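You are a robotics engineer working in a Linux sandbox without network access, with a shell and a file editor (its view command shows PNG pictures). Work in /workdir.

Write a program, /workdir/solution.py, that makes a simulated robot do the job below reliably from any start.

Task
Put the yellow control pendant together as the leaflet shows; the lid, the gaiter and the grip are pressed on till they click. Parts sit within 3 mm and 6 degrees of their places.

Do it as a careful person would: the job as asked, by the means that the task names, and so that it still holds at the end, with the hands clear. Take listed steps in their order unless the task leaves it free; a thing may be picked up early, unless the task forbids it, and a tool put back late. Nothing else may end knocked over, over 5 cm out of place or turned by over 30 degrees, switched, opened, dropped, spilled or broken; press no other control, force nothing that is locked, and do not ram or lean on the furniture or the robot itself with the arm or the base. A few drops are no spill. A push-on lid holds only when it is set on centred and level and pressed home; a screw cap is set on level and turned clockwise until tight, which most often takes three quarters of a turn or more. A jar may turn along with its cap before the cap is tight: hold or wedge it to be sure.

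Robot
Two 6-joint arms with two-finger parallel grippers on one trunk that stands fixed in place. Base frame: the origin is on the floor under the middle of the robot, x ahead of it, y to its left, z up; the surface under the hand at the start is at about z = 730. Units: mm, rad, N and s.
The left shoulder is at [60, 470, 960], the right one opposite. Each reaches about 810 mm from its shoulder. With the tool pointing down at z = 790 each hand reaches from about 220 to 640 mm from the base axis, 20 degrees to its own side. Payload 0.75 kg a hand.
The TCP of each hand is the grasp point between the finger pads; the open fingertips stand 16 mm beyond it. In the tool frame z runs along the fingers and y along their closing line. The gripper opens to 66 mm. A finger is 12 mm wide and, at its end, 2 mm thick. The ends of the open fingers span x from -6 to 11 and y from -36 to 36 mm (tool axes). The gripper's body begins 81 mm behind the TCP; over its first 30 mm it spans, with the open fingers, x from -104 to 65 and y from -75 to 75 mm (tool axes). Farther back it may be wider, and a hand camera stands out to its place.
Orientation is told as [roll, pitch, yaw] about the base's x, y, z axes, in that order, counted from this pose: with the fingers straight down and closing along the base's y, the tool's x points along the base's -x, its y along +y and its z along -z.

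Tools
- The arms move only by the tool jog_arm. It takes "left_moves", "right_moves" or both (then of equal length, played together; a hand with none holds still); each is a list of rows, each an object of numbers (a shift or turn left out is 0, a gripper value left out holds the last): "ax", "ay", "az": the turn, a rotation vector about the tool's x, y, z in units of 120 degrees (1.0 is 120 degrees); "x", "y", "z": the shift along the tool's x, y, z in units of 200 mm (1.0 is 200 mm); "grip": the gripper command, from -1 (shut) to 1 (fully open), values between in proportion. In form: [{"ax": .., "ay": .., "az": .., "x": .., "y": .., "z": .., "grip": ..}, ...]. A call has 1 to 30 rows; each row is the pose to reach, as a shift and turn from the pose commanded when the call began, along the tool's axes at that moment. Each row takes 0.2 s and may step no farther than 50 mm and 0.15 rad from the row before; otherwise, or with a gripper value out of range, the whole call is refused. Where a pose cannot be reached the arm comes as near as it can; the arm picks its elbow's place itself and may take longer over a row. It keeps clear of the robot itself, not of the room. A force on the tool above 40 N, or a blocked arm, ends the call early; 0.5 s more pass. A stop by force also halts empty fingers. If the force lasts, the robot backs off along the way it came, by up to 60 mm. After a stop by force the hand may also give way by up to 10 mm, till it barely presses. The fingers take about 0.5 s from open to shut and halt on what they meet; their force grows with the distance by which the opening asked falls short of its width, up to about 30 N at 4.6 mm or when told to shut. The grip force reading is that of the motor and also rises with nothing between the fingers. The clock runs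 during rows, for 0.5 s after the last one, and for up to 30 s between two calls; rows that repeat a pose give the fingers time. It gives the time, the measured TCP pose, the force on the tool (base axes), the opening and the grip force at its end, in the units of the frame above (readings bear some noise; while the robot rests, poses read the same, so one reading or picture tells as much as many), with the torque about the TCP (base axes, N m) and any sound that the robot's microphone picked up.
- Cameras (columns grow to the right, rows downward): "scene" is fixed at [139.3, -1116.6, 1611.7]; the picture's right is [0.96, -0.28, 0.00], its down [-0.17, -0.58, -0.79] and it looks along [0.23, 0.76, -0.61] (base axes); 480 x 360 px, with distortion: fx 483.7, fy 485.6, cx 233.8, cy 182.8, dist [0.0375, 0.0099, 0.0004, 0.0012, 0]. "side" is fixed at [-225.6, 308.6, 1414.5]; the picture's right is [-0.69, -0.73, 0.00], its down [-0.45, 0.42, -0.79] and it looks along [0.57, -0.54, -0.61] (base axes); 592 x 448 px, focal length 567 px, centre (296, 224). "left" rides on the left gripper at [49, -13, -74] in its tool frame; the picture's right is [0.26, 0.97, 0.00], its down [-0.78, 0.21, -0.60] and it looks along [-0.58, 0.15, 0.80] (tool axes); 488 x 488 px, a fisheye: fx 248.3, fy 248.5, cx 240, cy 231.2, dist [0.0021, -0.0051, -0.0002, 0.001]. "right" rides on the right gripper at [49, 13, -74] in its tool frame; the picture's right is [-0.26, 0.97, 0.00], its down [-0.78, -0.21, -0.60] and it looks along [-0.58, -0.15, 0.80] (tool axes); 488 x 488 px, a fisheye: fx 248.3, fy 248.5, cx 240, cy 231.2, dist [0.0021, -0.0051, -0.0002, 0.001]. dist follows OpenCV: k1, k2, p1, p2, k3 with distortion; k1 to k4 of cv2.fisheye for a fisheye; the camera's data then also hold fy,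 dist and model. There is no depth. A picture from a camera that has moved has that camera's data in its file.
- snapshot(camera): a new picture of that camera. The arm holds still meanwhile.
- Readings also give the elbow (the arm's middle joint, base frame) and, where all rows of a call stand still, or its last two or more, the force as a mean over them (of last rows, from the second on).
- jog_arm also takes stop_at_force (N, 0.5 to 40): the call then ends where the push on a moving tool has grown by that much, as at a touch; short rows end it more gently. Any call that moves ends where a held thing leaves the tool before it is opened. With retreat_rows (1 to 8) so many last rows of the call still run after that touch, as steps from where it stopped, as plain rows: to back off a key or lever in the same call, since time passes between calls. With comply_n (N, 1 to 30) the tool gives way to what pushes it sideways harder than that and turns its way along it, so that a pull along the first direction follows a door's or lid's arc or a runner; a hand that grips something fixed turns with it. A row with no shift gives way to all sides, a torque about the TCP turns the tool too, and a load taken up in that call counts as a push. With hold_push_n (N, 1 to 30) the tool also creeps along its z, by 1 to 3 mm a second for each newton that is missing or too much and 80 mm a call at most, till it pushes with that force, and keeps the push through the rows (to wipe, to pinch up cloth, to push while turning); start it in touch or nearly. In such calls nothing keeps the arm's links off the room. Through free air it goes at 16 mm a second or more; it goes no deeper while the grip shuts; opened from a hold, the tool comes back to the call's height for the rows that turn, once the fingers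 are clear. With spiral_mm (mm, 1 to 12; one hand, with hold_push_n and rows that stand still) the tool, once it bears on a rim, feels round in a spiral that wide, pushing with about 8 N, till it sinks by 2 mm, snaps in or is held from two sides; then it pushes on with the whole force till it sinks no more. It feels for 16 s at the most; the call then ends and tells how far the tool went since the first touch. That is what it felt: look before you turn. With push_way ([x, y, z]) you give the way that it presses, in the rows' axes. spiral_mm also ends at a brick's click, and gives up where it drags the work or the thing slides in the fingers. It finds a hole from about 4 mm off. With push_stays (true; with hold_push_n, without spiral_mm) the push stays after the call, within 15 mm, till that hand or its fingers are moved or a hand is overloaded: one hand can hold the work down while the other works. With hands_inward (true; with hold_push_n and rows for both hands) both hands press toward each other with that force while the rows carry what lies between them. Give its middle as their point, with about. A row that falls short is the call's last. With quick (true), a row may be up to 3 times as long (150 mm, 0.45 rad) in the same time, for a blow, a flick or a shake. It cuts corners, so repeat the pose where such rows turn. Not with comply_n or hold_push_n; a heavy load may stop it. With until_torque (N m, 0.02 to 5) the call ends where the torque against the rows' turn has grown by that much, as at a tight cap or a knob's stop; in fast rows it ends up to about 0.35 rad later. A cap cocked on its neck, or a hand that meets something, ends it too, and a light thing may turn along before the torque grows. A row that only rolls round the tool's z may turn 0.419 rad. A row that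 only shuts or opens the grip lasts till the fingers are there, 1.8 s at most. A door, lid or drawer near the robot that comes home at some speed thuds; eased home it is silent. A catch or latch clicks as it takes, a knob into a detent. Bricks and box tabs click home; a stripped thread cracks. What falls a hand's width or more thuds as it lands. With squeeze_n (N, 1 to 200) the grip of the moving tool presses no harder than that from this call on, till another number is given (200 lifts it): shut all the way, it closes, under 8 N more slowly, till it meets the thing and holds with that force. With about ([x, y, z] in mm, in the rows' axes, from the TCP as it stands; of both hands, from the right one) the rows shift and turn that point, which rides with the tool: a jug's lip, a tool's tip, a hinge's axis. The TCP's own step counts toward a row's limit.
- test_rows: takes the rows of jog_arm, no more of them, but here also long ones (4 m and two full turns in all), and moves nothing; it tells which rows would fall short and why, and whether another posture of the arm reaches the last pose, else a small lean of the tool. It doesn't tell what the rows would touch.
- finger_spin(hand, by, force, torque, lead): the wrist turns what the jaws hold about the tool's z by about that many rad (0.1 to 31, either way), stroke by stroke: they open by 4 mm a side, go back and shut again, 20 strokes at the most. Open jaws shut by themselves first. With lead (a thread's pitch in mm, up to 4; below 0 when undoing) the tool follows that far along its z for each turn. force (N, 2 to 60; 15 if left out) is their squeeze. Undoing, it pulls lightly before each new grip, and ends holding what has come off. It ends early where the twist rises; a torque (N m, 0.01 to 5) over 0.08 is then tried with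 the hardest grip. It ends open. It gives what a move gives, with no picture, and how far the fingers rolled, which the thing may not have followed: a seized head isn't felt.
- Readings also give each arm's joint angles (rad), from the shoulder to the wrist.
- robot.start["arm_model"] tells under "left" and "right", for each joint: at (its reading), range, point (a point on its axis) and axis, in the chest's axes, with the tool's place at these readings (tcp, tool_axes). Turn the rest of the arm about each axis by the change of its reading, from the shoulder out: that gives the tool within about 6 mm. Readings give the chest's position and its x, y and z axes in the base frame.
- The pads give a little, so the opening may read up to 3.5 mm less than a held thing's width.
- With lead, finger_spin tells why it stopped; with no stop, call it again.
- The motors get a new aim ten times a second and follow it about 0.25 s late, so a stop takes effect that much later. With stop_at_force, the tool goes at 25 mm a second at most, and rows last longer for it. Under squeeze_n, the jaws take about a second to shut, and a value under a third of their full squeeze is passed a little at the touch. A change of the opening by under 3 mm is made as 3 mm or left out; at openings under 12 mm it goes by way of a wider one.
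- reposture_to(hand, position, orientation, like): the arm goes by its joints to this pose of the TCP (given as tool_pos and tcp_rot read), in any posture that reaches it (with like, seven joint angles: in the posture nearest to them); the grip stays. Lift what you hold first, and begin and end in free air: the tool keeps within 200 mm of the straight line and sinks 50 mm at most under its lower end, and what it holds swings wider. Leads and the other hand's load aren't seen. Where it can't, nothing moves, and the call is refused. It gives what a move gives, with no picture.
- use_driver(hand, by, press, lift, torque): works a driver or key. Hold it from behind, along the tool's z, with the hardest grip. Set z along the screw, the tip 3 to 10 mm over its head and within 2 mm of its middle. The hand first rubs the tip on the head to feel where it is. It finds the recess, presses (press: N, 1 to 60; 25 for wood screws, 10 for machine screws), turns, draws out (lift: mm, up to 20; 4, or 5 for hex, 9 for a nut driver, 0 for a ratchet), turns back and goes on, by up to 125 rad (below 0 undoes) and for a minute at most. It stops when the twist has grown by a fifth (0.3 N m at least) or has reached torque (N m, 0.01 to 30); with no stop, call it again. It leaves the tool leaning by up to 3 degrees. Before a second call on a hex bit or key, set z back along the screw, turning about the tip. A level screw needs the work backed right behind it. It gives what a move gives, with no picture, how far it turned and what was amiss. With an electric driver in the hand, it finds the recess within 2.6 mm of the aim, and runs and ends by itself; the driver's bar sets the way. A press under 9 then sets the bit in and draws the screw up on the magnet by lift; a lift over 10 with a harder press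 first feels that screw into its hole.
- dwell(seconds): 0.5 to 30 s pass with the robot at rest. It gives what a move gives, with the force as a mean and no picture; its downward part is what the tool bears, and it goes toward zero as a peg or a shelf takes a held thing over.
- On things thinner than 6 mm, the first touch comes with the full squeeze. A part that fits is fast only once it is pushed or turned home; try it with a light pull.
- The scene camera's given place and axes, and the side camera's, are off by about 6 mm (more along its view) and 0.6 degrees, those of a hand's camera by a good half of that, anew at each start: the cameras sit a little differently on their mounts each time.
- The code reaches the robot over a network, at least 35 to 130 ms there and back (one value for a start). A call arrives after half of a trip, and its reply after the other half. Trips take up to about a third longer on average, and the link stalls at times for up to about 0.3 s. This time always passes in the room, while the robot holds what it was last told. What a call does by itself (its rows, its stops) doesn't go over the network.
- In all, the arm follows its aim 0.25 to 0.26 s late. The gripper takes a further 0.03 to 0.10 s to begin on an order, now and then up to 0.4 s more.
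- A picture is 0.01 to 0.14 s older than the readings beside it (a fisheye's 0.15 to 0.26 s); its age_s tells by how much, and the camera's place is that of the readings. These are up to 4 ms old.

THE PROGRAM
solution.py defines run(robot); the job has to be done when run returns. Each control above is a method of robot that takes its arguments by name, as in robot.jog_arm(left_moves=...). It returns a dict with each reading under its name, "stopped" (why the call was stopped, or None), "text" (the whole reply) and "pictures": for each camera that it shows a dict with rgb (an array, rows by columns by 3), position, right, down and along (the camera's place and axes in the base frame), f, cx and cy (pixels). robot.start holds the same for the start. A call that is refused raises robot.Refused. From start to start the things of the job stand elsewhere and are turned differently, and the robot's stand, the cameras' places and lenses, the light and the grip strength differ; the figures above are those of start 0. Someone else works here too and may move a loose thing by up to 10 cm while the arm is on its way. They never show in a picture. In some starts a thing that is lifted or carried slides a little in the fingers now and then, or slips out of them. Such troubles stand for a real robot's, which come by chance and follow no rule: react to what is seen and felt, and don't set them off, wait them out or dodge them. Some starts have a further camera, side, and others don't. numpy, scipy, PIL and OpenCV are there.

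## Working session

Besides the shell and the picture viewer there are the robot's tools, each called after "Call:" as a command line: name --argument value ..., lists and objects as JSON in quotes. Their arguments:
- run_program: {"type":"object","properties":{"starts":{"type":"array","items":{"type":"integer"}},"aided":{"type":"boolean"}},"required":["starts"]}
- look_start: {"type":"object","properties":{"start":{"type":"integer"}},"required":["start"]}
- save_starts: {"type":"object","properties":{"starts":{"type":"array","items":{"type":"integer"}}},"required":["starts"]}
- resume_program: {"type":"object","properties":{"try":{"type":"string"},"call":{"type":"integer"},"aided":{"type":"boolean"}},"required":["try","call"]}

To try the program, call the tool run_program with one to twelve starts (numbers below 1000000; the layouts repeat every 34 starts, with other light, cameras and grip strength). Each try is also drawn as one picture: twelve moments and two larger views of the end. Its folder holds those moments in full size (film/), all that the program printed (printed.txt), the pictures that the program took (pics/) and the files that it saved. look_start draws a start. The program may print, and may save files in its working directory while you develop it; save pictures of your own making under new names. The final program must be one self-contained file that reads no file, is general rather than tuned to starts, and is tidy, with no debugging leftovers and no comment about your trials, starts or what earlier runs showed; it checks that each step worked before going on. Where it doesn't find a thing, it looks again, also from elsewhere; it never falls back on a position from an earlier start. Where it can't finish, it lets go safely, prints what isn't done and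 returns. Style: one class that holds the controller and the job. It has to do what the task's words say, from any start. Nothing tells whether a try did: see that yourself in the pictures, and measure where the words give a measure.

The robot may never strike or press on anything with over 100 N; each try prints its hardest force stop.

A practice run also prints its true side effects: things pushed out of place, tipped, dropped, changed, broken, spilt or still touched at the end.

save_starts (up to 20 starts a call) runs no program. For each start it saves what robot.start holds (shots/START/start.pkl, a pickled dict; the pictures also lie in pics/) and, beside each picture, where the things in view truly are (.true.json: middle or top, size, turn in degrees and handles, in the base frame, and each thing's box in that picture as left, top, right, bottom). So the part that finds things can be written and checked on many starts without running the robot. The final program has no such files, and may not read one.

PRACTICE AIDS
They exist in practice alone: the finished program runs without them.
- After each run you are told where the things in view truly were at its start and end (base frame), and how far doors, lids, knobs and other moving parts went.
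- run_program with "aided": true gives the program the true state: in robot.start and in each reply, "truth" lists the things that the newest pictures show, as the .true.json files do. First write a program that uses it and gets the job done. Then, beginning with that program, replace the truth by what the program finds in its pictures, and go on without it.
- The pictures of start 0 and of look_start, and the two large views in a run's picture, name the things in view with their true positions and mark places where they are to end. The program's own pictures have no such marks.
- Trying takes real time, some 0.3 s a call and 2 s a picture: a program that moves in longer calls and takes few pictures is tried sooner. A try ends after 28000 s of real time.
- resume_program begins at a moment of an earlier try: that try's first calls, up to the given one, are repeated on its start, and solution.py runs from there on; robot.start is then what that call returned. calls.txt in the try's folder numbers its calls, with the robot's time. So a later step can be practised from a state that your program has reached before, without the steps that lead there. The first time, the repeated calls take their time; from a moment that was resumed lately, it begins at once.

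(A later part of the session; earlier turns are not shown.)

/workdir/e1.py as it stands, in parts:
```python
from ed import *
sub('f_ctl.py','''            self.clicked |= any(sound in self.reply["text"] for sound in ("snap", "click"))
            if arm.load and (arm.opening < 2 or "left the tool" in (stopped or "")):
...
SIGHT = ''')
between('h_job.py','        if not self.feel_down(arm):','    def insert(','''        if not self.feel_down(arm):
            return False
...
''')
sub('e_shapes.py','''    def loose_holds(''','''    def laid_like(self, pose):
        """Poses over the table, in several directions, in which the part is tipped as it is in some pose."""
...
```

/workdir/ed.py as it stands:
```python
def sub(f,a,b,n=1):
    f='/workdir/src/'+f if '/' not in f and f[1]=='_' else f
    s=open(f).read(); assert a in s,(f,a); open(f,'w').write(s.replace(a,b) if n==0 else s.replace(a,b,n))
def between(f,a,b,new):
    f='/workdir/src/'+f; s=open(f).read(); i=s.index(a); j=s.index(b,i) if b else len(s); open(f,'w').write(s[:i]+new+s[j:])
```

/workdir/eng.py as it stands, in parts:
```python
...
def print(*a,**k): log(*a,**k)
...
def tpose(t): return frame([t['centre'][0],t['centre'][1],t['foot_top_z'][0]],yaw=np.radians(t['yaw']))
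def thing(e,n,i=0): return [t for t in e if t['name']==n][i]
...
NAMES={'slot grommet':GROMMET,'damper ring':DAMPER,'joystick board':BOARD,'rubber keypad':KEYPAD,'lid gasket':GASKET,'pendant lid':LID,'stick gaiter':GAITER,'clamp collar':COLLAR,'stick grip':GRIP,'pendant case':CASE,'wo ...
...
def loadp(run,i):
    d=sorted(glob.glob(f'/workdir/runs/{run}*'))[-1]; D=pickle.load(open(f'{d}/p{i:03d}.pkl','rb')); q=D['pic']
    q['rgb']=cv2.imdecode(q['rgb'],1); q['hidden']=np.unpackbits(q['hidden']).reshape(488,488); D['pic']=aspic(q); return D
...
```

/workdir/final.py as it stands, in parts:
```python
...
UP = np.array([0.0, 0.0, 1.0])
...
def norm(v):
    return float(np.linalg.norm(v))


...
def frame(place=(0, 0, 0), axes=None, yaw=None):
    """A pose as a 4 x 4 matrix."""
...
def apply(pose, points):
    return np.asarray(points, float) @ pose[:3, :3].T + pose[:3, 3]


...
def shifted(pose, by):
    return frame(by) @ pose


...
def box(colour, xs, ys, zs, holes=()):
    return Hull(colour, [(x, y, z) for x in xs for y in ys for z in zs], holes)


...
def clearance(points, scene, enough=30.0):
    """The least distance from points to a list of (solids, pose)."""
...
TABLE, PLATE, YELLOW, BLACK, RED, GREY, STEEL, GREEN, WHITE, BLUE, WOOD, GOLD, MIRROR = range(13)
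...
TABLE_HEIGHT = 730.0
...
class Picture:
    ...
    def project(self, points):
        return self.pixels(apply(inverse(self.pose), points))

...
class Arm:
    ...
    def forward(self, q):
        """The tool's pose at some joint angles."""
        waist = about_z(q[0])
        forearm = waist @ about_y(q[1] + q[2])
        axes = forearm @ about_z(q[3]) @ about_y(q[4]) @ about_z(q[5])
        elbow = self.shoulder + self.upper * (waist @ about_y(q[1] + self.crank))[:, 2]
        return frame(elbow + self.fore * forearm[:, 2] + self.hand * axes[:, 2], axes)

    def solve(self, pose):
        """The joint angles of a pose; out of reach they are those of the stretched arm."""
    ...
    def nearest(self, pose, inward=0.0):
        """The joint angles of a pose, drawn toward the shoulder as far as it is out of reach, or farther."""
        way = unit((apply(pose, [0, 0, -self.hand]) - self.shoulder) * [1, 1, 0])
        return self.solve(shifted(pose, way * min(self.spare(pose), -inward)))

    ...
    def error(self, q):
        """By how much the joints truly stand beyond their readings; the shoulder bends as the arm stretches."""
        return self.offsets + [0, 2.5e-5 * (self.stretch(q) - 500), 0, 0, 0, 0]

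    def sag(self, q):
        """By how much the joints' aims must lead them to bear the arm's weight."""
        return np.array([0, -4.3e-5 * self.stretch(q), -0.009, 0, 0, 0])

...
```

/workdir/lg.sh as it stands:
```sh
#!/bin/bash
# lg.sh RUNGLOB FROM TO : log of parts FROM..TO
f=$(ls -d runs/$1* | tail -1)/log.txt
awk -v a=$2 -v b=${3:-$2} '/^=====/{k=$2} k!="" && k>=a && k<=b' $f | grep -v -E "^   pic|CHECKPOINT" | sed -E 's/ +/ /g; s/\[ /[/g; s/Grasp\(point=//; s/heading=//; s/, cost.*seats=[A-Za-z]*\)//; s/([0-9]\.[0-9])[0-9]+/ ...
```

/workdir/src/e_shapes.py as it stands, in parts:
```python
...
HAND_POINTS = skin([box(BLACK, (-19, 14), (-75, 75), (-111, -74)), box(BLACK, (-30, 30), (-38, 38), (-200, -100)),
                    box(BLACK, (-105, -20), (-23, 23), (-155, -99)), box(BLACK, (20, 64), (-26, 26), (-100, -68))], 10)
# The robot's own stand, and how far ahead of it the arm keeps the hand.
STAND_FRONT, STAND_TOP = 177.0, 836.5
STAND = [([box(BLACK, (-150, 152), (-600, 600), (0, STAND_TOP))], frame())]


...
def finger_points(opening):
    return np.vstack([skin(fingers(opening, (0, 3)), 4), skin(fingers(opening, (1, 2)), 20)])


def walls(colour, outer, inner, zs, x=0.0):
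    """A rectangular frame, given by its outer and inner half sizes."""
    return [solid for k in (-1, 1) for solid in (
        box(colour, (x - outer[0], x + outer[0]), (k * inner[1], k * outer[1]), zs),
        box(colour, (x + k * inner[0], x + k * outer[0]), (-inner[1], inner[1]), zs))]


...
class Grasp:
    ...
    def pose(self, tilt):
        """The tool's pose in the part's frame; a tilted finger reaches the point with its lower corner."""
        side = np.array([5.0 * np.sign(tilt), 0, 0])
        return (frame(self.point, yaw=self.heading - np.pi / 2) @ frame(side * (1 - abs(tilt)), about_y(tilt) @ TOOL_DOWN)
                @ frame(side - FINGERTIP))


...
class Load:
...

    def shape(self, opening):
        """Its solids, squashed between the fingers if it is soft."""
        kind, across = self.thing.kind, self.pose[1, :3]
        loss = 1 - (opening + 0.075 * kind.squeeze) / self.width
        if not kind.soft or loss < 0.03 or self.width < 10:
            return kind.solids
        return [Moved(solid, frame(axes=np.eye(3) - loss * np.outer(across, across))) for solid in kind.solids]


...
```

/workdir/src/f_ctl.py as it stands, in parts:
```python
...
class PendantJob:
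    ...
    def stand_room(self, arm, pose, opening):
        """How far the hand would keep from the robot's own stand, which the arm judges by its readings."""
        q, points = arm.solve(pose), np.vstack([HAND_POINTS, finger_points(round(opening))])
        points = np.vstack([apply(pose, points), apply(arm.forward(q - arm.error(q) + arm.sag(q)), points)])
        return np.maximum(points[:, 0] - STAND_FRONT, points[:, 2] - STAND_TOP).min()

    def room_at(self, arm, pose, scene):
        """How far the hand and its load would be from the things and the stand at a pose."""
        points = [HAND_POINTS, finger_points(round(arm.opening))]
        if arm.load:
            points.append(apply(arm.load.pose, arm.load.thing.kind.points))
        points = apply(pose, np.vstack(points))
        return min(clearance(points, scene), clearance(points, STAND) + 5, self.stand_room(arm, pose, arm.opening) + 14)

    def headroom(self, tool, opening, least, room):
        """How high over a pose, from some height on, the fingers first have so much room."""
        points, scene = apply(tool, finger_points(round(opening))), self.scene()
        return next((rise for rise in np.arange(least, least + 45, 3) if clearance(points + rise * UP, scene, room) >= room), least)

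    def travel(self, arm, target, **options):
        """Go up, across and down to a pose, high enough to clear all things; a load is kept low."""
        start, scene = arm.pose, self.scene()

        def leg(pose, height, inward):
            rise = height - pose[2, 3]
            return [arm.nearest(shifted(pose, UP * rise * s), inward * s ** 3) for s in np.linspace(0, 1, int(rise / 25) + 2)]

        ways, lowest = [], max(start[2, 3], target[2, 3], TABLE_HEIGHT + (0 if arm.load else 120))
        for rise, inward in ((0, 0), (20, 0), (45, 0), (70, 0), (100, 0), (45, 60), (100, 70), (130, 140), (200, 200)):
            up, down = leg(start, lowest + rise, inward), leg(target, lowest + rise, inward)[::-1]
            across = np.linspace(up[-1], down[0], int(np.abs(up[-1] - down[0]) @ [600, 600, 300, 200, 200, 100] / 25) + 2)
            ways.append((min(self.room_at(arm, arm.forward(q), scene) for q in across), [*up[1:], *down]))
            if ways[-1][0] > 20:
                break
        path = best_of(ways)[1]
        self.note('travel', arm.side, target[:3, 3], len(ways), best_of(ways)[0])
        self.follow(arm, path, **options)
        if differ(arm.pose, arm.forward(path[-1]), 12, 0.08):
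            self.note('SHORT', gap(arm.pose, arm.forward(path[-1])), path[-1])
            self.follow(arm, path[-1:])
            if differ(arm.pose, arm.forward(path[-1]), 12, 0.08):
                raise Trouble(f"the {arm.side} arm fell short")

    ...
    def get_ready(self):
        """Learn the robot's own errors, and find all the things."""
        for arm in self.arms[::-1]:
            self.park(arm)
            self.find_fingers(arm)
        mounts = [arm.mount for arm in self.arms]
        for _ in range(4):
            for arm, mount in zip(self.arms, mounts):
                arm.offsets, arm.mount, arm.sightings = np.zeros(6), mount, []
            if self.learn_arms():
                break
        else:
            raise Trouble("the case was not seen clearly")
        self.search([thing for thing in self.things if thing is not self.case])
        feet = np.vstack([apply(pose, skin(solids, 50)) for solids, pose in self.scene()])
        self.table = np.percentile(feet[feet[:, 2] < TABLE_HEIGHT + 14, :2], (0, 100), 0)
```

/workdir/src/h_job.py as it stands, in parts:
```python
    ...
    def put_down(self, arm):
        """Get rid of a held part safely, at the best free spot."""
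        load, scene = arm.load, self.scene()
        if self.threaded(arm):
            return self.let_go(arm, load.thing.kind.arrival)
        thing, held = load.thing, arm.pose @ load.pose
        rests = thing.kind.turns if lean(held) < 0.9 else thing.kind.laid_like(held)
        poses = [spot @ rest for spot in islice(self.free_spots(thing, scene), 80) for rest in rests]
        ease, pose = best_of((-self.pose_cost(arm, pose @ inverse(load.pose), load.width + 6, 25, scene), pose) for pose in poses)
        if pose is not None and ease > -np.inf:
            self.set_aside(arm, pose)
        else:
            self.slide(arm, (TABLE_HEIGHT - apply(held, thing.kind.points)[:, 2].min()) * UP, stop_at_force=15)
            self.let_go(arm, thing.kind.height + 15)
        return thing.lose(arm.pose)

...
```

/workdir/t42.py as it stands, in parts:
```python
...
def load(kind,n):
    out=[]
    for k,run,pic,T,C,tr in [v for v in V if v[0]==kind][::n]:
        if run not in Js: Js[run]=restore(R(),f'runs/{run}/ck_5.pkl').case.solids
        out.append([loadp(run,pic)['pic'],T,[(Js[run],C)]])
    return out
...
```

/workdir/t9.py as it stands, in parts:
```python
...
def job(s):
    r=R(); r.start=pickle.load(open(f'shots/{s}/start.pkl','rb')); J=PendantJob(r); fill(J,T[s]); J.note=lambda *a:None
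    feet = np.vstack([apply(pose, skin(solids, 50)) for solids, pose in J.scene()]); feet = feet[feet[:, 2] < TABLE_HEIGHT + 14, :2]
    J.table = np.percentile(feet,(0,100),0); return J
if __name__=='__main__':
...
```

Call:
run_program --starts '[278,287,288,289,272,296,299,302]' --aided true

```text
start 278: the program ran to its end; ended at 1186 s after 700 calls; force stops 0; side effects: none; picture: runs/053_start278/film.png
truly, at the start (base frame, mm): pendant case middle [431.0, -195.0, 754.0], turned 85.0 degrees; slot grommet middle [250.0, -368.0, 739.0], turned 121.0 degrees; damper ring middle [400.0, -361.0, 736.0], turned -55.0 degrees; slot grommet middle [222.0, -207.0, 739.0], turned 16.0 degrees; damper ring middle [265.0, -162.0, 736.0], turned 91.0 degrees; joystick board middle [357.0, 89.0, 779.0], turned -103.0 degrees; rubber keypad middle [461.0, -394.0, 744.0], turned 45.0 degrees; lid gasket middle [438.0, 70.0, 744.0], turned -103.0 degrees; clamp collar middle [203.0, -116.0, 734.0], turned 163.0 degrees; pendant lid middle [273.0, 95.0, 738.0], turned 91.0 degrees; stick gaiter middle [324.0, -142.0, 747.0], turned 133.0 degrees; stick grip middle [237.0, -318.0, 743.0], turned -26.0 degrees; wooden board rest middle [401.0, 79.0, 736.0], turned -103.0 degrees; pendant leaflet middle [660.0, -205.0, 863.0], turned -76.0 degrees
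truly, at the end (base frame, mm): pendant case middle [431.0, -195.0, 754.0], turned 85.0 degrees; slot grommet middle [439.0, -105.0, 765.0], turned -95.0 degrees; damper ring middle [437.0, -133.0, 752.0], turned 28.0 degrees; slot grommet middle [423.0, -285.0, 765.0], turned -95.0 degrees; damper ring middle [425.0, -257.0, 752.0], turned 136.0 degrees; joystick board middle [431.0, -194.0, 795.0], turned 85.0 degrees; rubber keypad middle [429.0, -219.0, 774.0], turned -95.0 degrees; lid gasket middle [431.0, -195.0, 776.0], turned -95.0 degrees; clamp collar middle [434.0, -160.0, 791.0], turned 46.0 degrees; pendant lid middle [431.0, -195.0, 779.0], turned 85.0 degrees; stick gaiter middle [434.0, -160.0, 800.0], turned -108.0 degrees; stick grip middle [435.0, -160.0, 832.0], turned 158.0 degrees; wooden board rest middle [400.0, 78.0, 736.0], turned -103.0 degrees; pendant leaflet middle [660.0, -205.0, 863.0], turned -76.0 degrees
[516.8] the keypad slipped out of the fingers
[603.3] the keypad lies askew
[666.0] the keypad lies askew
[724.9] the keypad lies askew
The pendant is put together. cpu 135

start 287: the program ran to its end; ended at 1559 s after 756 calls; force stops 0; side effects: none; picture: runs/053_start287/film.png
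truly, at the start (base frame, mm): pendant case middle [372.0, -198.0, 754.0], turned -90.0 degrees; slot grommet middle [332.0, -490.0, 739.0], turned -131.0 degrees; damper ring middle [499.0, -419.0, 736.0], turned 19.0 degrees; slot grommet middle [387.0, -375.0, 739.0], turned 78.0 degrees; damper ring middle [226.0, -371.0, 736.0], turned -149.0 degrees; joystick board middle [372.0, 131.0, 777.0], turned 72.0 degrees; rubber keypad middle [355.0, -435.0, 744.0], turned 146.0 degrees; lid gasket middle [435.0, 53.0, 744.0], turned -96.0 degrees; clamp collar middle [256.0, -271.0, 734.0], turned -78.0 degrees; pendant lid middle [214.0, 33.0, 738.0], turned -78.0 degrees; stick gaiter middle [473.0, -236.0, 747.0], turned 159.0 degrees; stick grip middle [233.0, -185.0, 743.0], turned 165.0 degrees; wooden board rest middle [397.0, 57.0, 736.0], turned -96.0 degrees; pendant leaflet middle [642.0, -231.0, 863.0], turned -87.0 degrees
truly, at the end (base frame, mm): pendant case middle [372.0, -198.0, 754.0], turned -90.0 degrees; slot grommet middle [371.0, -108.0, 765.0], turned 90.0 degrees; damper ring middle [373.0, -260.0, 752.0], turned -119.0 degrees; slot grommet middle [373.0, -288.0, 765.0], turned 90.0 degrees; damper ring middle [372.0, -136.0, 752.0], turned -149.0 degrees; joystick board middle [372.0, -199.0, 795.0], turned -90.0 degrees; rubber keypad middle [372.0, -174.0, 774.0], turned 89.0 degrees; lid gasket middle [372.0, -198.0, 776.0], turned 90.0 degrees; clamp collar middle [256.0, -271.0, 734.0], turned -78.0 degrees; pendant lid middle [180.0, 46.0, 738.0], turned -70.0 degrees; stick gaiter middle [473.0, -236.0, 747.0], turned 159.0 degrees; stick grip middle [233.0, -185.0, 743.0], turned 165.0 degrees; wooden board rest middle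 [396.0, 56.0, 736.0], turned -96.0 degrees; pendant leaflet middle [642.0, -231.0, 863.0], turned -87.0 degrees
truly, parts that move: stapler arm turns from 0 (shut) to 9 (open) degrees: -0 at the start, -0 to -0 on the way, -0 at the end
[522.4] the keypad lies askew
[594.2] the keypad lies askew
[771.3] the gasket lies askew
[875.9] the lid slipped out of the fingers
[952.9] the lid slipped out of the fingers
[1093.5] the lid slipped out of the fingers
[1158.2] the fingers got no good hold of the lid
[1327.3] the lid was not found
[1397.7] the lid is out of reach
[1548.2] the lid was not found
Stopped: the lid slipped out of the fingers, the fingers cpu 227

start 288: the program ran to its end; ended at 1090 s after 649 calls; force stops 0; side effects: none; picture: runs/053_start288/film.png
truly, at the start (base frame, mm): pendant case middle [395.0, -117.0, 754.0], turned 91.0 degrees; slot grommet middle [527.0, -130.0, 739.0], turned -88.0 degrees; damper ring middle [446.0, -259.0, 736.0], turned 3.0 degrees; slot grommet middle [274.0, -354.0, 739.0], turned -37.0 degrees; damper ring middle [472.0, -174.0, 736.0], turned -144.0 degrees; joystick board middle [442.0, 205.0, 774.0], turned -117.0 degrees; rubber keypad middle [258.0, -112.0, 744.0], turned -77.0 degrees; lid gasket middle [487.0, 100.0, 744.0], turned -90.0 degrees; clamp collar middle [364.0, -437.0, 734.0], turned -92.0 degrees; pendant lid middle [304.0, 160.0, 738.0], turned 79.0 degrees; stick gaiter middle [605.0, -349.0, 747.0], turned 74.0 degrees; stick grip middle [409.0, -338.0, 743.0], turned 88.0 degrees; wooden board rest middle [449.0, 100.0, 736.0], turned -90.0 degrees; pendant leaflet middle [680.0, -48.0, 863.0], turned -92.0 degrees
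truly, at the end (base frame, mm): pendant case middle [395.0, -117.0, 754.0], turned 91.0 degrees; slot grommet middle [393.0, -27.0, 765.0], turned -89.0 degrees; damper ring middle [394.0, -55.0, 752.0], turned 112.0 degrees; slot grommet middle [396.0, -208.0, 765.0], turned -90.0 degrees; joystick board middle [395.0, -117.0, 795.0], turned 91.0 degrees; rubber keypad middle [395.0, -142.0, 774.0], turned 91.0 degrees; lid gasket middle [395.0, -118.0, 776.0], turned -89.0 degrees; clamp collar middle [394.0, -83.0, 791.0], turned -87.0 degrees; pendant lid middle [395.0, -117.0, 779.0], turned 91.0 degrees; stick gaiter middle [394.0, -82.0, 800.0], turned -24.0 degrees; stick grip middle [394.0, -82.0, 832.0], turned 167.0 degrees; wooden board rest middle [448.0, 100.0, 736.0], turned -90.0 degrees
[620.7] the keypad lies askew
The pendant is put together. cpu 102

start 289: the program ran to its end; ended at 1220 s after 703 calls; force stops 0; side effects: none; picture: runs/053_start289/film.png
truly, at the start (base frame, mm): pendant case middle [544.0, -108.0, 754.0], turned -90.0 degrees; slot grommet middle [332.0, -157.0, 739.0], turned -62.0 degrees; damper ring middle [539.0, -257.0, 736.0], turned -129.0 degrees; slot grommet middle [380.0, -354.0, 739.0], turned -17.0 degrees; damper ring middle [503.0, -274.0, 736.0], turned 100.0 degrees; joystick board middle [466.0, 113.0, 779.0], turned 96.0 degrees; rubber keypad middle [441.0, -351.0, 744.0], turned -90.0 degrees; lid gasket middle [558.0, 140.0, 744.0], turned -80.0 degrees; clamp collar middle [417.0, -193.0, 734.0], turned 70.0 degrees; pendant lid middle [328.0, 76.0, 738.0], turned -93.0 degrees; stick gaiter middle [329.0, -212.0, 747.0], turned 98.0 degrees; stick grip middle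 [405.0, -10.0, 743.0], turned -158.0 degrees; wooden board rest middle [521.0, 133.0, 736.0], turned -80.0 degrees
truly, at the end (base frame, mm): pendant case middle [544.0, -108.0, 754.0], turned -90.0 degrees; slot grommet middle [545.0, -17.0, 765.0], turned 90.0 degrees; damper ring middle [544.0, -170.0, 752.0], turned -81.0 degrees; slot grommet middle [543.0, -198.0, 765.0], turned -90.0 degrees; damper ring middle [544.0, -45.0, 752.0], turned 0.0 degrees; joystick board middle [544.0, -108.0, 795.0], turned -90.0 degrees; rubber keypad middle [544.0, -83.0, 774.0], turned 90.0 degrees; lid gasket middle [544.0, -107.0, 776.0], turned -90.0 degrees; clamp collar middle [543.0, -143.0, 791.0], turned 147.0 degrees; pendant lid middle [544.0, -108.0, 779.0], turned -90.0 degrees; stick gaiter middle [544.0, -143.0, 800.0], turned -142.0 degrees; stick grip middle [544.0, -143.0, 832.0], turned 157.0 degrees; wooden board rest middle [521.0, 133.0, 736.0], turned -80.0 degrees
[627.9] the keypad lies askew
The pendant is put together. cpu 84

start 272: the program ran to its end; ended at 1374 s after 751 calls; force stops 0; side effects: none; picture: runs/053_start272/film.png
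truly, at the start (base frame, mm): pendant case middle [457.0, -210.0, 754.0], turned -91.0 degrees; slot grommet middle [482.0, -45.0, 739.0], turned 117.0 degrees; damper ring middle [422.0, -397.0, 736.0], turned 44.0 degrees; slot grommet middle [324.0, -331.0, 739.0], turned -62.0 degrees; damper ring middle [335.0, -393.0, 736.0], turned 25.0 degrees; joystick board middle [613.0, 96.0, 771.0], turned -99.0 degrees; rubber keypad middle [557.0, -278.0, 744.0], turned 163.0 degrees; lid gasket middle [545.0, 58.0, 744.0], turned -93.0 degrees; clamp collar middle [305.0, -183.0, 734.0], turned -87.0 degrees; pendant lid middle [341.0, 84.0, 738.0], turned -71.0 degrees; stick gaiter middle [503.0, -376.0, 747.0], turned 86.0 degrees; stick grip middle [372.0, -192.0, 743.0], turned 31.0 degrees; wooden board rest middle [507.0, 60.0, 736.0], turned -93.0 degrees; pendant leaflet middle [746.0, -259.0, 863.0], turned -82.0 degrees
truly, at the end (base frame, mm): pendant case middle [457.0, -210.0, 754.0], turned -91.0 degrees; slot grommet middle [458.0, -120.0, 765.0], turned 89.0 degrees; damper ring middle [458.0, -147.0, 752.0], turned -60.0 degrees; slot grommet middle [455.0, -299.0, 765.0], turned -91.0 degrees; damper ring middle [455.0, -272.0, 752.0], turned 102.0 degrees; joystick board middle [457.0, -209.0, 795.0], turned -92.0 degrees; rubber keypad middle [457.0, -185.0, 774.0], turned 88.0 degrees; lid gasket middle [457.0, -210.0, 776.0], turned 89.0 degrees; clamp collar middle [456.0, -245.0, 791.0], turned -40.0 degrees; pendant lid middle [457.0, -210.0, 779.0], turned -91.0 degrees; stick gaiter middle [456.0, -245.0, 800.0], turned 96.0 degrees; stick grip middle [456.0, -244.0, 832.0], turned -70.0 degrees; wooden board rest middle [506.0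, 61.0, 736.0], turned -93.0 degrees; pendant leaflet middle [746.0, -259.0, 863.0], turned -82.0 degrees
truly, parts that move: stapler arm turns from 0 (shut) to 9 (open) degrees: -0 at the start, -0 to -0 on the way, -0 at the end
[750.3] the keypad lies askew
[814.7] the keypad lies askew
The pendant is put together. cpu 156

start 296: the program ran to its end; ended at 1142 s after 653 calls; force stops 0; side effects: none; picture: runs/053_start296/film.png
truly, at the start (base frame, mm): pendant case middle [517.0, -126.0, 754.0], turned -89.0 degrees; slot grommet middle [429.0, -427.0, 739.0], turned -29.0 degrees; damper ring middle [529.0, -290.0, 736.0], turned -16.0 degrees; slot grommet middle [359.0, -19.0, 739.0], turned -163.0 degrees; damper ring middle [586.0, -358.0, 736.0], turned 166.0 degrees; joystick board middle [623.0, 36.0, 771.0], turned -102.0 degrees; rubber keypad middle [412.0, 1.0, 744.0], turned -90.0 degrees; lid gasket middle [567.0, 107.0, 744.0], turned -98.0 degrees; clamp collar middle [401.0, -148.0, 734.0], turned -124.0 degrees; pendant lid middle [365.0, 141.0, 738.0], turned -104.0 degrees; stick gaiter middle [355.0, -289.0, 747.0], turned -49.0 degrees; stick grip middle [610.0, -177.0, 743.0], turned -156.0 degrees; wooden board rest middle [530.0, 112.0, 736.0], turned -98.0 degrees
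truly, at the end (base frame, mm): pendant case middle [517.0, -126.0, 754.0], turned -89.0 degrees; slot grommet middle [518.0, -217.0, 765.0], turned -89.0 degrees; damper ring middle [516.0, -64.0, 752.0], turned -90.0 degrees; slot grommet middle [516.0, -36.0, 765.0], turned 90.0 degrees; damper ring middle [518.0, -188.0, 752.0], turned -74.0 degrees; joystick board middle [517.0, -126.0, 795.0], turned -90.0 degrees; rubber keypad middle [517.0, -101.0, 774.0], turned -90.0 degrees; lid gasket middle [517.0, -126.0, 776.0], turned -89.0 degrees; clamp collar middle [517.0, -162.0, 791.0], turned 59.0 degrees; pendant lid middle [517.0, -126.0, 779.0], turned -89.0 degrees; stick gaiter middle [517.0, -161.0, 800.0], turned 166.0 degrees; stick grip middle [517.0, -161.0, 832.0], turned 119.0 degrees; wooden board rest middle [529.0, 112.0, 736.0], turned -98.0 degrees
[564.6] the keypad lies askew
[634.8] the keypad lies askew
The pendant is put together. cpu 111

start 299: the program ran to its end; ended at 1493 s after 803 calls; force stops 0; side effects: none; picture: runs/053_start299/film.png
truly, at the start (base frame, mm): pendant case middle [501.0, -96.0, 754.0], turned -93.0 degrees; slot grommet middle [464.0, -339.0, 739.0], turned -68.0 degrees; damper ring middle [452.0, -277.0, 736.0], turned 1.0 degrees; slot grommet middle [444.0, -398.0, 739.0], turned 141.0 degrees; damper ring middle [535.0, -237.0, 736.0], turned 68.0 degrees; joystick board middle [466.0, 127.0, 779.0], turned 104.0 degrees; rubber keypad middle [597.0, -293.0, 744.0], turned 139.0 degrees; lid gasket middle [555.0, 150.0, 744.0], turned -85.0 degrees; clamp collar middle [392.0, -160.0, 734.0], turned 57.0 degrees; pendant lid middle [351.0, 99.0, 738.0], turned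 -99.0 degrees; stick gaiter middle [625.0, -208.0, 747.0], turned 35.0 degrees; stick grip middle [339.0, -289.0, 743.0], turned 80.0 degrees; wooden board rest middle [517.0, 146.0, 736.0], turned -85.0 degrees
truly, at the end (base frame, mm): pendant case middle [500.0, -96.0, 754.0], turned -93.0 degrees; slot grommet middle [505.0, -6.0, 765.0], turned 87.0 degrees; damper ring middle [503.0, -34.0, 752.0], turned -71.0 degrees; damper ring middle [497.0, -158.0, 752.0], turned -116.0 degrees; joystick board middle [500.0, -96.0, 795.0], turned -93.0 degrees; rubber keypad middle [502.0, -71.0, 774.0], turned -93.0 degrees; lid gasket middle [500.0, -96.0, 776.0], turned -93.0 degrees; clamp collar middle [499.0, -131.0, 791.0], turned 26.0 degrees; pendant lid middle [500.0, -96.0, 779.0], turned -93.0 degrees; stick gaiter middle [499.0, -131.0, 800.0], turned -12.0 degrees; stick grip middle [498.0, -130.0, 832.0], turned -8.0 degrees; wooden board rest middle [517.0, 147.0, 736.0], turned -85.0 degrees
[602.5] the keypad lies askew
[886.8] the keypad does not go into its seat
The pendant is put together. cpu 131

start 302: the program ran to its end; ended at 1152 s after 671 calls; force stops 0; side effects: none; picture: runs/053_start302/film.png
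truly, at the start (base frame, mm): pendant case middle [420.0, -160.0, 754.0], turned -90.0 degrees; slot grommet middle [533.0, -188.0, 739.0], turned -102.0 degrees; damper ring middle [331.0, -75.0, 736.0], turned 32.0 degrees; slot grommet middle [252.0, -331.0, 739.0], turned 1.0 degrees; damper ring middle [310.0, -144.0, 736.0], turned 156.0 degrees; joystick board middle [373.0, 147.0, 778.0], turned 90.0 degrees; rubber keypad middle [465.0, -340.0, 744.0], turned 97.0 degrees; lid gasket middle [448.0, 70.0, 744.0], turned -102.0 degrees; clamp collar middle [280.0, -249.0, 734.0], turned -30.0 degrees; pendant lid middle [238.0, 62.0, 738.0], turned -84.0 degrees; stick gaiter middle [400.0, -394.0, 747.0], turned -81.0 degrees; stick grip middle [282.0, -430.0, 743.0], turned 66.0 degrees; wooden board rest middle [411.0, 78.0, 736.0], turned -102.0 degrees; pendant leaflet middle [694.0, -105.0, 863.0], turned -98.0 degrees
truly, at the end (base frame, mm): pendant case middle [420.0, -160.0, 754.0], turned -90.0 degrees; slot grommet middle [420.0, -250.0, 765.0], turned -90.0 degrees; damper ring middle [420.0, -222.0, 752.0], turned 99.0 degrees; slot grommet middle [420.0, -70.0, 765.0], turned 90.0 degrees; damper ring middle [420.0, -98.0, 752.0], turned -96.0 degrees; joystick board middle [420.0, -160.0, 795.0], turned -90.0 degrees; rubber keypad middle [420.0, -135.0, 774.0], turned -90.0 degrees; lid gasket middle [420.0, -160.0, 776.0], turned 90.0 degrees; clamp collar middle [421.0, -195.0, 791.0], turned -120.0 degrees; pendant lid middle [420.0, -160.0, 779.0], turned -90.0 degrees; stick gaiter middle [420.0, -195.0, 800.0], turned -50.0 degrees; stick grip middle [420.0, -195.0, 832.0], turned -114.0 degrees; wooden board rest middle [411.0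, 78.0, 736.0], turned -102.0 degrees; pendant leaflet middle [694.0, -105.0, 863.0], turned -98.0 degrees
[618.1] the keypad lies askew
[851.3] the lid slipped out of the fingers
The pendant is put together. cpu 101
```

```bash
cd /workdir; ./lg.sh 053_start287 7 | grep -v "travel right\|WIDTH\|suspect" | head -48; echo; ./lg.sh 053_start302 7 | head -14; for s in 278 288 289 272 296 299 302; do ./lg.sh 053_start$s 7 | grep -E "touch|press|SOUND" | sed -E 's/^\[[0-9.]*\] //; s/\[[^]]*\] \[[^]]*\] \[\S+ \S+ (\S+) ?\].*/F\1/; s/touch \[\S+ \S+ (\S+) ?\] \[\S+ \S+ (\S+) ?\]/t \1 F\2/; s/ SOUND.*/snap/' | tr '\n' ';'; echo; done
```

```text
===== 7 lid cpu 76
[845.9] PLAN lid left 2.2 (36.0, 0, 11.8) 28 10.1 (array([284.1, -37.6]), 0)
[849.2] travel left [215.5 -4.6 787.5] 1 30.0
[857.1] locate lid 0.7 0.7 [0.9 -0.0 2.9 -5.8 -3.1 -0.5]
[867.4] at grasp [0.0 -0.2 -0.1] [-1.8 1.6 2.3]
[869.9] closed 25.8 33.4 [0.3 -1.0 -0.5] [-0.4 0.7 1.4]
[871.5] load 0.7 True [0.3 0. 0.1 -9.0 -1.7 2.0] 25.8
[871.5] travel left [319.8 -37.8 782.5] 5 30.0
 STOP 491 stopped in row 3 (left hand): the held thing left the tool; the commanded pose is now the measured one
[873.0] SLIP lid [216.7 -3.4 840.0]
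[875.9] TROUBLE the lid slipped out of the fingers TRUE [-231. -158. -10.8] yaw 11 tilt 0 at [214.0, 33.0, 768.0]
[875.9] travel left [330. 300. 950.] 1 30.0
 MOVED pendant lid [214.0, 33.0, 768.0] -79.0 0 -> [215.0, 32.0, 738.0] -71.0 0
[895.6] travel left [250.9 55.6 811.7] 1 30.0
[899.2] travel left [330. 300. 950.] 1 30.0
[911.1] examine lid 0.7 err [-5. -2. 2.] yaw -0 tilt 0/0
[922.6] PLAN lid left 2.2 (36.0, 0, 11.8) 28 10.6 (array([284.1, -37.6]), 0)
[925.9] travel left [221.9 -4.2 789.6] 1 30.0
[933.6] locate lid 0.7 0.7 [1.0 -1.1 0.9 -2.1 -0.5 -5.3]
[944.0] at grasp [0.0 -0.4 0.9] [0. 1. 0.3]
[945.1] at grasp [-0. -0.3 -1.2] [-0.8 1.8 0.6]
[946.9] closed 25.8 33.2 [0.8 -1.0 -1.4 ] [-0.7 1.3 1.2]
[948.4] load 0.6 True [0.3 0.5 -0.0 3.7 0. 0.8] 25.8
[948.4] travel left [319.8 -37.6 781.8] 5 30.0
 STOP 523 stopped in row 3 (left hand): the held thing left the tool; the commanded pose is now the measured one
[950.0] SLIP lid [223.9 -7.2 845.9]
[952.9] TROUBLE the lid slipped out of the fingers TRUE [-228. -156. -10.8] yaw 19 tilt 1 at [216.0, 30.0, 768.0]
[952.9] travel left [330. 300. 950.] 1 30.0
 MOVED pendant lid [216.0, 30.0, 768.0] -71.0 1 -> [196.0, 36.0, 738.0] -73.0 0
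[972.7] travel left [233.2 57.9 813.2 ] 1 30.0
[976.4] travel left [330. 300. 950.] 1 30.0
[988.4] travel left [254.4 -9.5 810.0] 1 30.0
[992.4] travel left [518.0 149.2 938.9] 1 30.0
[996.5] travel left [301.5 132.6 938.9] 1 30.0
[999.1] travel left [330. 300. 950.] 1 30.0
[1027.0] travel left [232.9 58.2 810.1] 1 30.0
[1030.7] travel left [330. 300. 950.] 1 30.0
[1048.5] examine lid 0.6 err [-4. -3. 2.] yaw -0 tilt 0/0
[1064.8] PLAN lid left 2.7 (36.0, 0, 11.8) 28 19.0 (array([284.1, -37.6]), 0)
[1068.1] travel left [204.1 -0.7 789.4] 1 30.0
[1076.1] locate lid 0.7 0.7 [0.9 -1.0 1.6 -9.3 -2.9 -5.7]
[1086.1] at grasp [-0.4 -0.1 -0.8] [-1.6 2.9 1.4]
[1087.6] closed 25.8 32.8 [-0.2 -0.7 -1.0] [-1.4 2.3 1.4]
[1089.0] load 0.5 True [0.4 -0.0 -0.0 -13.1 -4.5 1.2] 25.8
[1089.0] travel left [319.8 -36.6 782.5] 5 30.0
 STOP 580 stopped in row 3 (left hand): the held thing left the tool; the commanded pose is now the measured one
[1090.6] SLIP lid [204.8 -1.2 841.2 ]
[1093.5] TROUBLE the lid slipped out of the fingers TRUE [-233. -175. -10.8] yaw 17 tilt 1 at [197.0, 35.0, 768.0]

===== 7 lid cpu 65
[775.5] travel right [277.1 -73.3 932.1] 1 30.0
[784.6] PLAN lid right 2.1 (36.0, 0, 11.8) 28 0.1 (array([288.4 , -48.8]), 0)
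[784.6] travel right [241.9 23.3 786.2] 1 30.0
[791.6] locate lid 0.7 0.7 [1.4 -0.8 1.0 0.9 -1.5 -2.8]
[801.3] at grasp [0.4 0.8 0.7] [0. -1.4 1.9]
[802.8] closed 26.0 28.1 [0.4 1.0 -0.0] [-0.8 -3.3 1.1]
[804.2] load 0.7 True [0.8 0.5 0.6 -1.2 -8.3 -1.9] 26.0
[804.2] travel right [281.1 -14.1 781.3] 3 30.0
[811.1] load 0.7 True [0.0 0.0 0.0 4.5 -0.2 0.1] 26.0
[816.0] aside [1.0 -0.2 2.2] [-1.2 -5. 6.3]
[819.8] PLAN lid right 0.5 (0, 0, 6.3) 54 0 None
[819.8] travel right [288.6 -47.1 786. ] 1 30.0
 MOVED pendant lid [285.0, -47.0, 759.0] 106.0 1 -> [288.0, -45.0, 738.0] 105.0 0
t -0.1 F1.3;t -1.9 F0.2;t -2.4 F2.1;t -2.6 F3.7;t -2.8 F6.6;press 12 F18.4;snap;press 20 F24.6;
t 0.0 F1.3;t -0.0 F3.;t -0.1 F5.4;snap;press 12 F14.5;
t -0.1 F1.3;t -2.4 F1.5;t -3.2 F1.8;t -3.4 F5.8;snap;press 12 F16.5;
t 0.3 F1.1;t -1.5 F2.2;t -1.6 F3.8;t -1.8 F8.2;snap;press 12 F16.7;
t -0.4 F0.5;t -2.0 F1.1;t -2.2 F3.2;t -2.3 F5.2;snap;press 12 F15.3;
t -1.8 F0.7;t -1.8 F3.5;t -1.9 F5.1;snap;press 12 F16.6;
snap;t -0.1 F1.1;t -0.3 F1.6;t -0.5 F4.9;snap;press 12 F17.9;
```

```bash
cd /workdir && python - <<'E'
from eng import *
D=loadp('051_start253',89); p=D['pic']
for name,(u,v),x in (('wall_top',(260,52),172.),('band_top',(260,24),172.),('wall_low',(240,186),147.)):
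    col=487-(25+u*438/460); row=487-(50+v*438/460)
    g=np.stack(np.meshgrid(np.arange(-300,300,2.),np.arange(650,900,1.)),-1).reshape(-1,2); P=np.c_[np.full(len(g),x),g]
    k=np.linalg.norm(p.project(P)-[col,row],axis=1); builtins.print(name,P[k.argmin()],k.min().round(1))
im=cv2.imread('runs/053_start287/film/11_1559s.png') if os.path.exists('runs/053_start287/film/11_1559s.png') else cv2.imread(sorted(glob.glob('runs/053_start287/film/*'))[-1])
cv2.imwrite('v/a.png',cv2.resize(im,(720,720*im.shape[0]//im.shape[1])))
E
./lg.sh 053_start302 7 | sed -n 15,32p
```

```text
wall_top [172. -14. 841.] 0.5
band_top [172. -14. 852.] 1.7
wall_low [147. -28. 756.] 1.1
[826.1] locate lid 0.8 0.8 [-0.5 0.6 1.3 0.6 -2.1 -0.7]
[835.9] at grasp [1.2 0.5 1.5] [-0.8 -1.5 0.6]
[836.9] at grasp [0.9 0.3 -0.7] [-0.1 -2.8 1.2]
[838.4] closed 53.4 27.9 [1.1 0.8 -1.4] [-1.1 -2.6 1.9]
[839.8] load 0.8 True [0.5 0.0 0.9 0.9 -2.8 0.4] 53.4
[839.8] travel right [348.8 -167.0 863.4] 2 30.0
 STOP 482 stopped in row 5 (right hand): the held thing left the tool; the commanded pose is now the measured one
 SOUND 482 heard: thud
 WIDTH 482 right 53.4 -> 0.0 21.9 t 848.2
[848.2] SLIP lid [347.1 -165.5 862.7]
[851.3] TROUBLE the lid slipped out of the fingers TRUE [-113. -132. -11.7] yaw -165 tilt 0 at [288.0, -47.0, 767.0]
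[851.3] travel right [332.7 -188.4 932.1] 1 30.0
 MOVED pendant lid [288.0, -47.0, 767.0] 105.0 0 -> [336.0, -162.0, 738.0] -87.0 0
[855.9] suspect lid 0.8 0.9 err [-1. -5. -0.] yaw -0 tilt 0/0
[855.9] travel right [347.9 -224.8 794.2] 1 30.0
[862.2] travel right [316.0 -129.7 807.3 ] 1 30.0
[868.2] travel right [334.3 -190.2 814.4] 1 30.0
[872.4] examine lid 0.8 err [-1. -5. 2.] yaw -1 tilt 0/0
```

View /workdir/v/a.png

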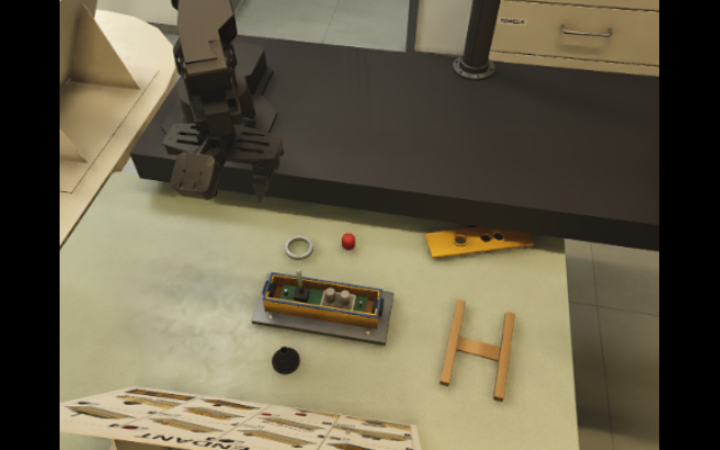

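```bash
cd /workdir && python - <<'E'
from eng import *
D=loadp('051_start253',89); p=D['pic']
for name,(u,v),x in (('wall_low',(240,186),172.),):
    col=487-(25+u*438/460); row=487-(50+v*438/460)
    g=np.stack(np.meshgrid(np.arange(-300,300,2.),np.arange(650,900,1.)),-1).reshape(-1,2); P=np.c_[np.full(len(g),x),g]
    k=np.linalg.norm(p.project(P)-[col,row],axis=1); builtins.print(name,P[k.argmin()],k.min().round(1))
from ed import *
sub('e_shapes.py','''# The robot's own stand, and how far ahead of it the arm keeps the hand.
STAND_FRONT, STAND_TOP = 177.0, 836.5
STAND = [([box(BLACK, (-150, 152), (-600, 600), (0, STAND_TOP))], frame())]
''','''# The robot's own stand is a slab that overhangs the table's near edge.
STAND_FRONT, STAND_TOP = 177.0, 836.5
''')
sub('f_ctl.py','''        """How far the hand would keep from the robot's own stand, which the arm judges by its readings."""
        q, points = arm.solve(pose), np.vstack([HAND_POINTS, finger_points(round(opening))])
        points = np.vstack([apply(pose, points), apply(arm.forward(q - arm.error(q) + arm.sag(q)), points)])
        return np.maximum(points[:, 0] - STAND_FRONT, points[:, 2] - STAND_TOP).min()
''','''        """How far the hand would keep from the robot's own stand, which the arm judges by its readings."""
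        q, points = arm.solve(pose), np.vstack([HAND_POINTS, finger_points(round(opening))])
        return off_stand(np.vstack([apply(pose, points), apply(arm.forward(q - arm.error(q) + arm.sag(q)), points)]))
''')
sub('f_ctl.py','clearance(points, STAND) + 5','off_stand(points) + 6')
sub('f_ctl.py','''        return min(clearance(points, scene), off_stand(points) + 6, self.stand_room(arm, pose, arm.opening) + 14)
''','''        return min(clearance(points, scene), off_stand(load) + 6, self.stand_room(arm, pose, arm.opening) + 14)
''')
between('f_ctl.py','    def room_at(','    def headroom(','''    def room_at(self, arm, pose, scene):
        """How far the hand and its load would be from the things and the stand at a pose."""
        hand = apply(pose, np.vstack([HAND_POINTS, finger_points(round(arm.opening))]))
        room = min(clearance(hand, scene), self.stand_room(arm, pose, arm.opening) + 14)
        return min(room, clearance(arm.load.points(pose), scene), off_stand(arm.load.points(pose)) + 6) if arm.load else room

''')
sub('f_ctl.py','''        """Go up, across and down to a pose, high enough to clear all things; a load is kept low."""''',
'''        """Go up, across and down to a pose, high enough to clear all things; a load is kept low, and out from under the stand."""''')
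sub('f_ctl.py','''            rise = height - pose[2, 3]
            return [arm.nearest(shifted(pose, UP * rise * s), inward * s ** 3) for s in np.linspace(0, 1, int(rise / 25) + 2)]
''','''            out = max(0, 18 - off_stand(arm.load.points(pose))) if arm.load else 0
            rise, clear = height - pose[2, 3], shifted(pose, [out, 0, 0])
            return ([arm.nearest(pose), arm.nearest(clear)] * (out > 0)
                    + [arm.nearest(shifted(clear, UP * rise * s), inward * s ** 3) for s in np.linspace(0, 1, int(rise / 25) + 2)])
''')
sub('f_ctl.py','''(0, 100), 0)
''','''(0, 100), 0).clip((STAND_FRONT + 10, -np.inf))
''')
sub('e_shapes.py','''def walls(colour''','''def off_stand(points):
    """How far some points keep ahead of the stand or above it."""
    return float(np.maximum(points[:, 0] - STAND_FRONT, points[:, 2] - STAND_TOP).min())


def walls(colour''')
sub('e_shapes.py','''    def shape(self, opening):''','''    def points(self, tool):
        """Points all over it, with the tool at some pose."""
        return apply(tool @ self.pose, self.thing.kind.points)

    def shape(self, opening):''')
sub('h_job.py','''(TABLE_HEIGHT - apply(held, thing.kind.points)[:, 2].min())''','''(TABLE_HEIGHT - load.points(arm.pose)[:, 2].min())''')
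sub('t9.py','np.percentile(feet,(0,100),0);','np.percentile(feet,(0,100),0).clip((STAND_FRONT + 10, -np.inf));')
E
python build.py; python - <<'E'
import pickle,numpy as np
from eng import *
T=pickle.load(open('truth_all.pkl','rb'))
for s in range(34):
    o=[(t['name'],round(apply(tpose(t),NAMES[t['name']].points)[:,0].min())) for t in T[s] if t['name'] in NAMES]
    o=[x for x in o if x[1]<197]
    if o: builtins.print(s,o)
E
```

```text
wall_low [172. -18. 776.] 1.0
unused arg outer_edges eye
2028 lines; >130: 20 >140: []
6 [('clamp collar', 178)]
15 [('pendant lid', 168)]
19 [('clamp collar', 171), ('pendant lid', 167)]
28 [('clamp collar', 190), ('pendant lid', 181)]
```

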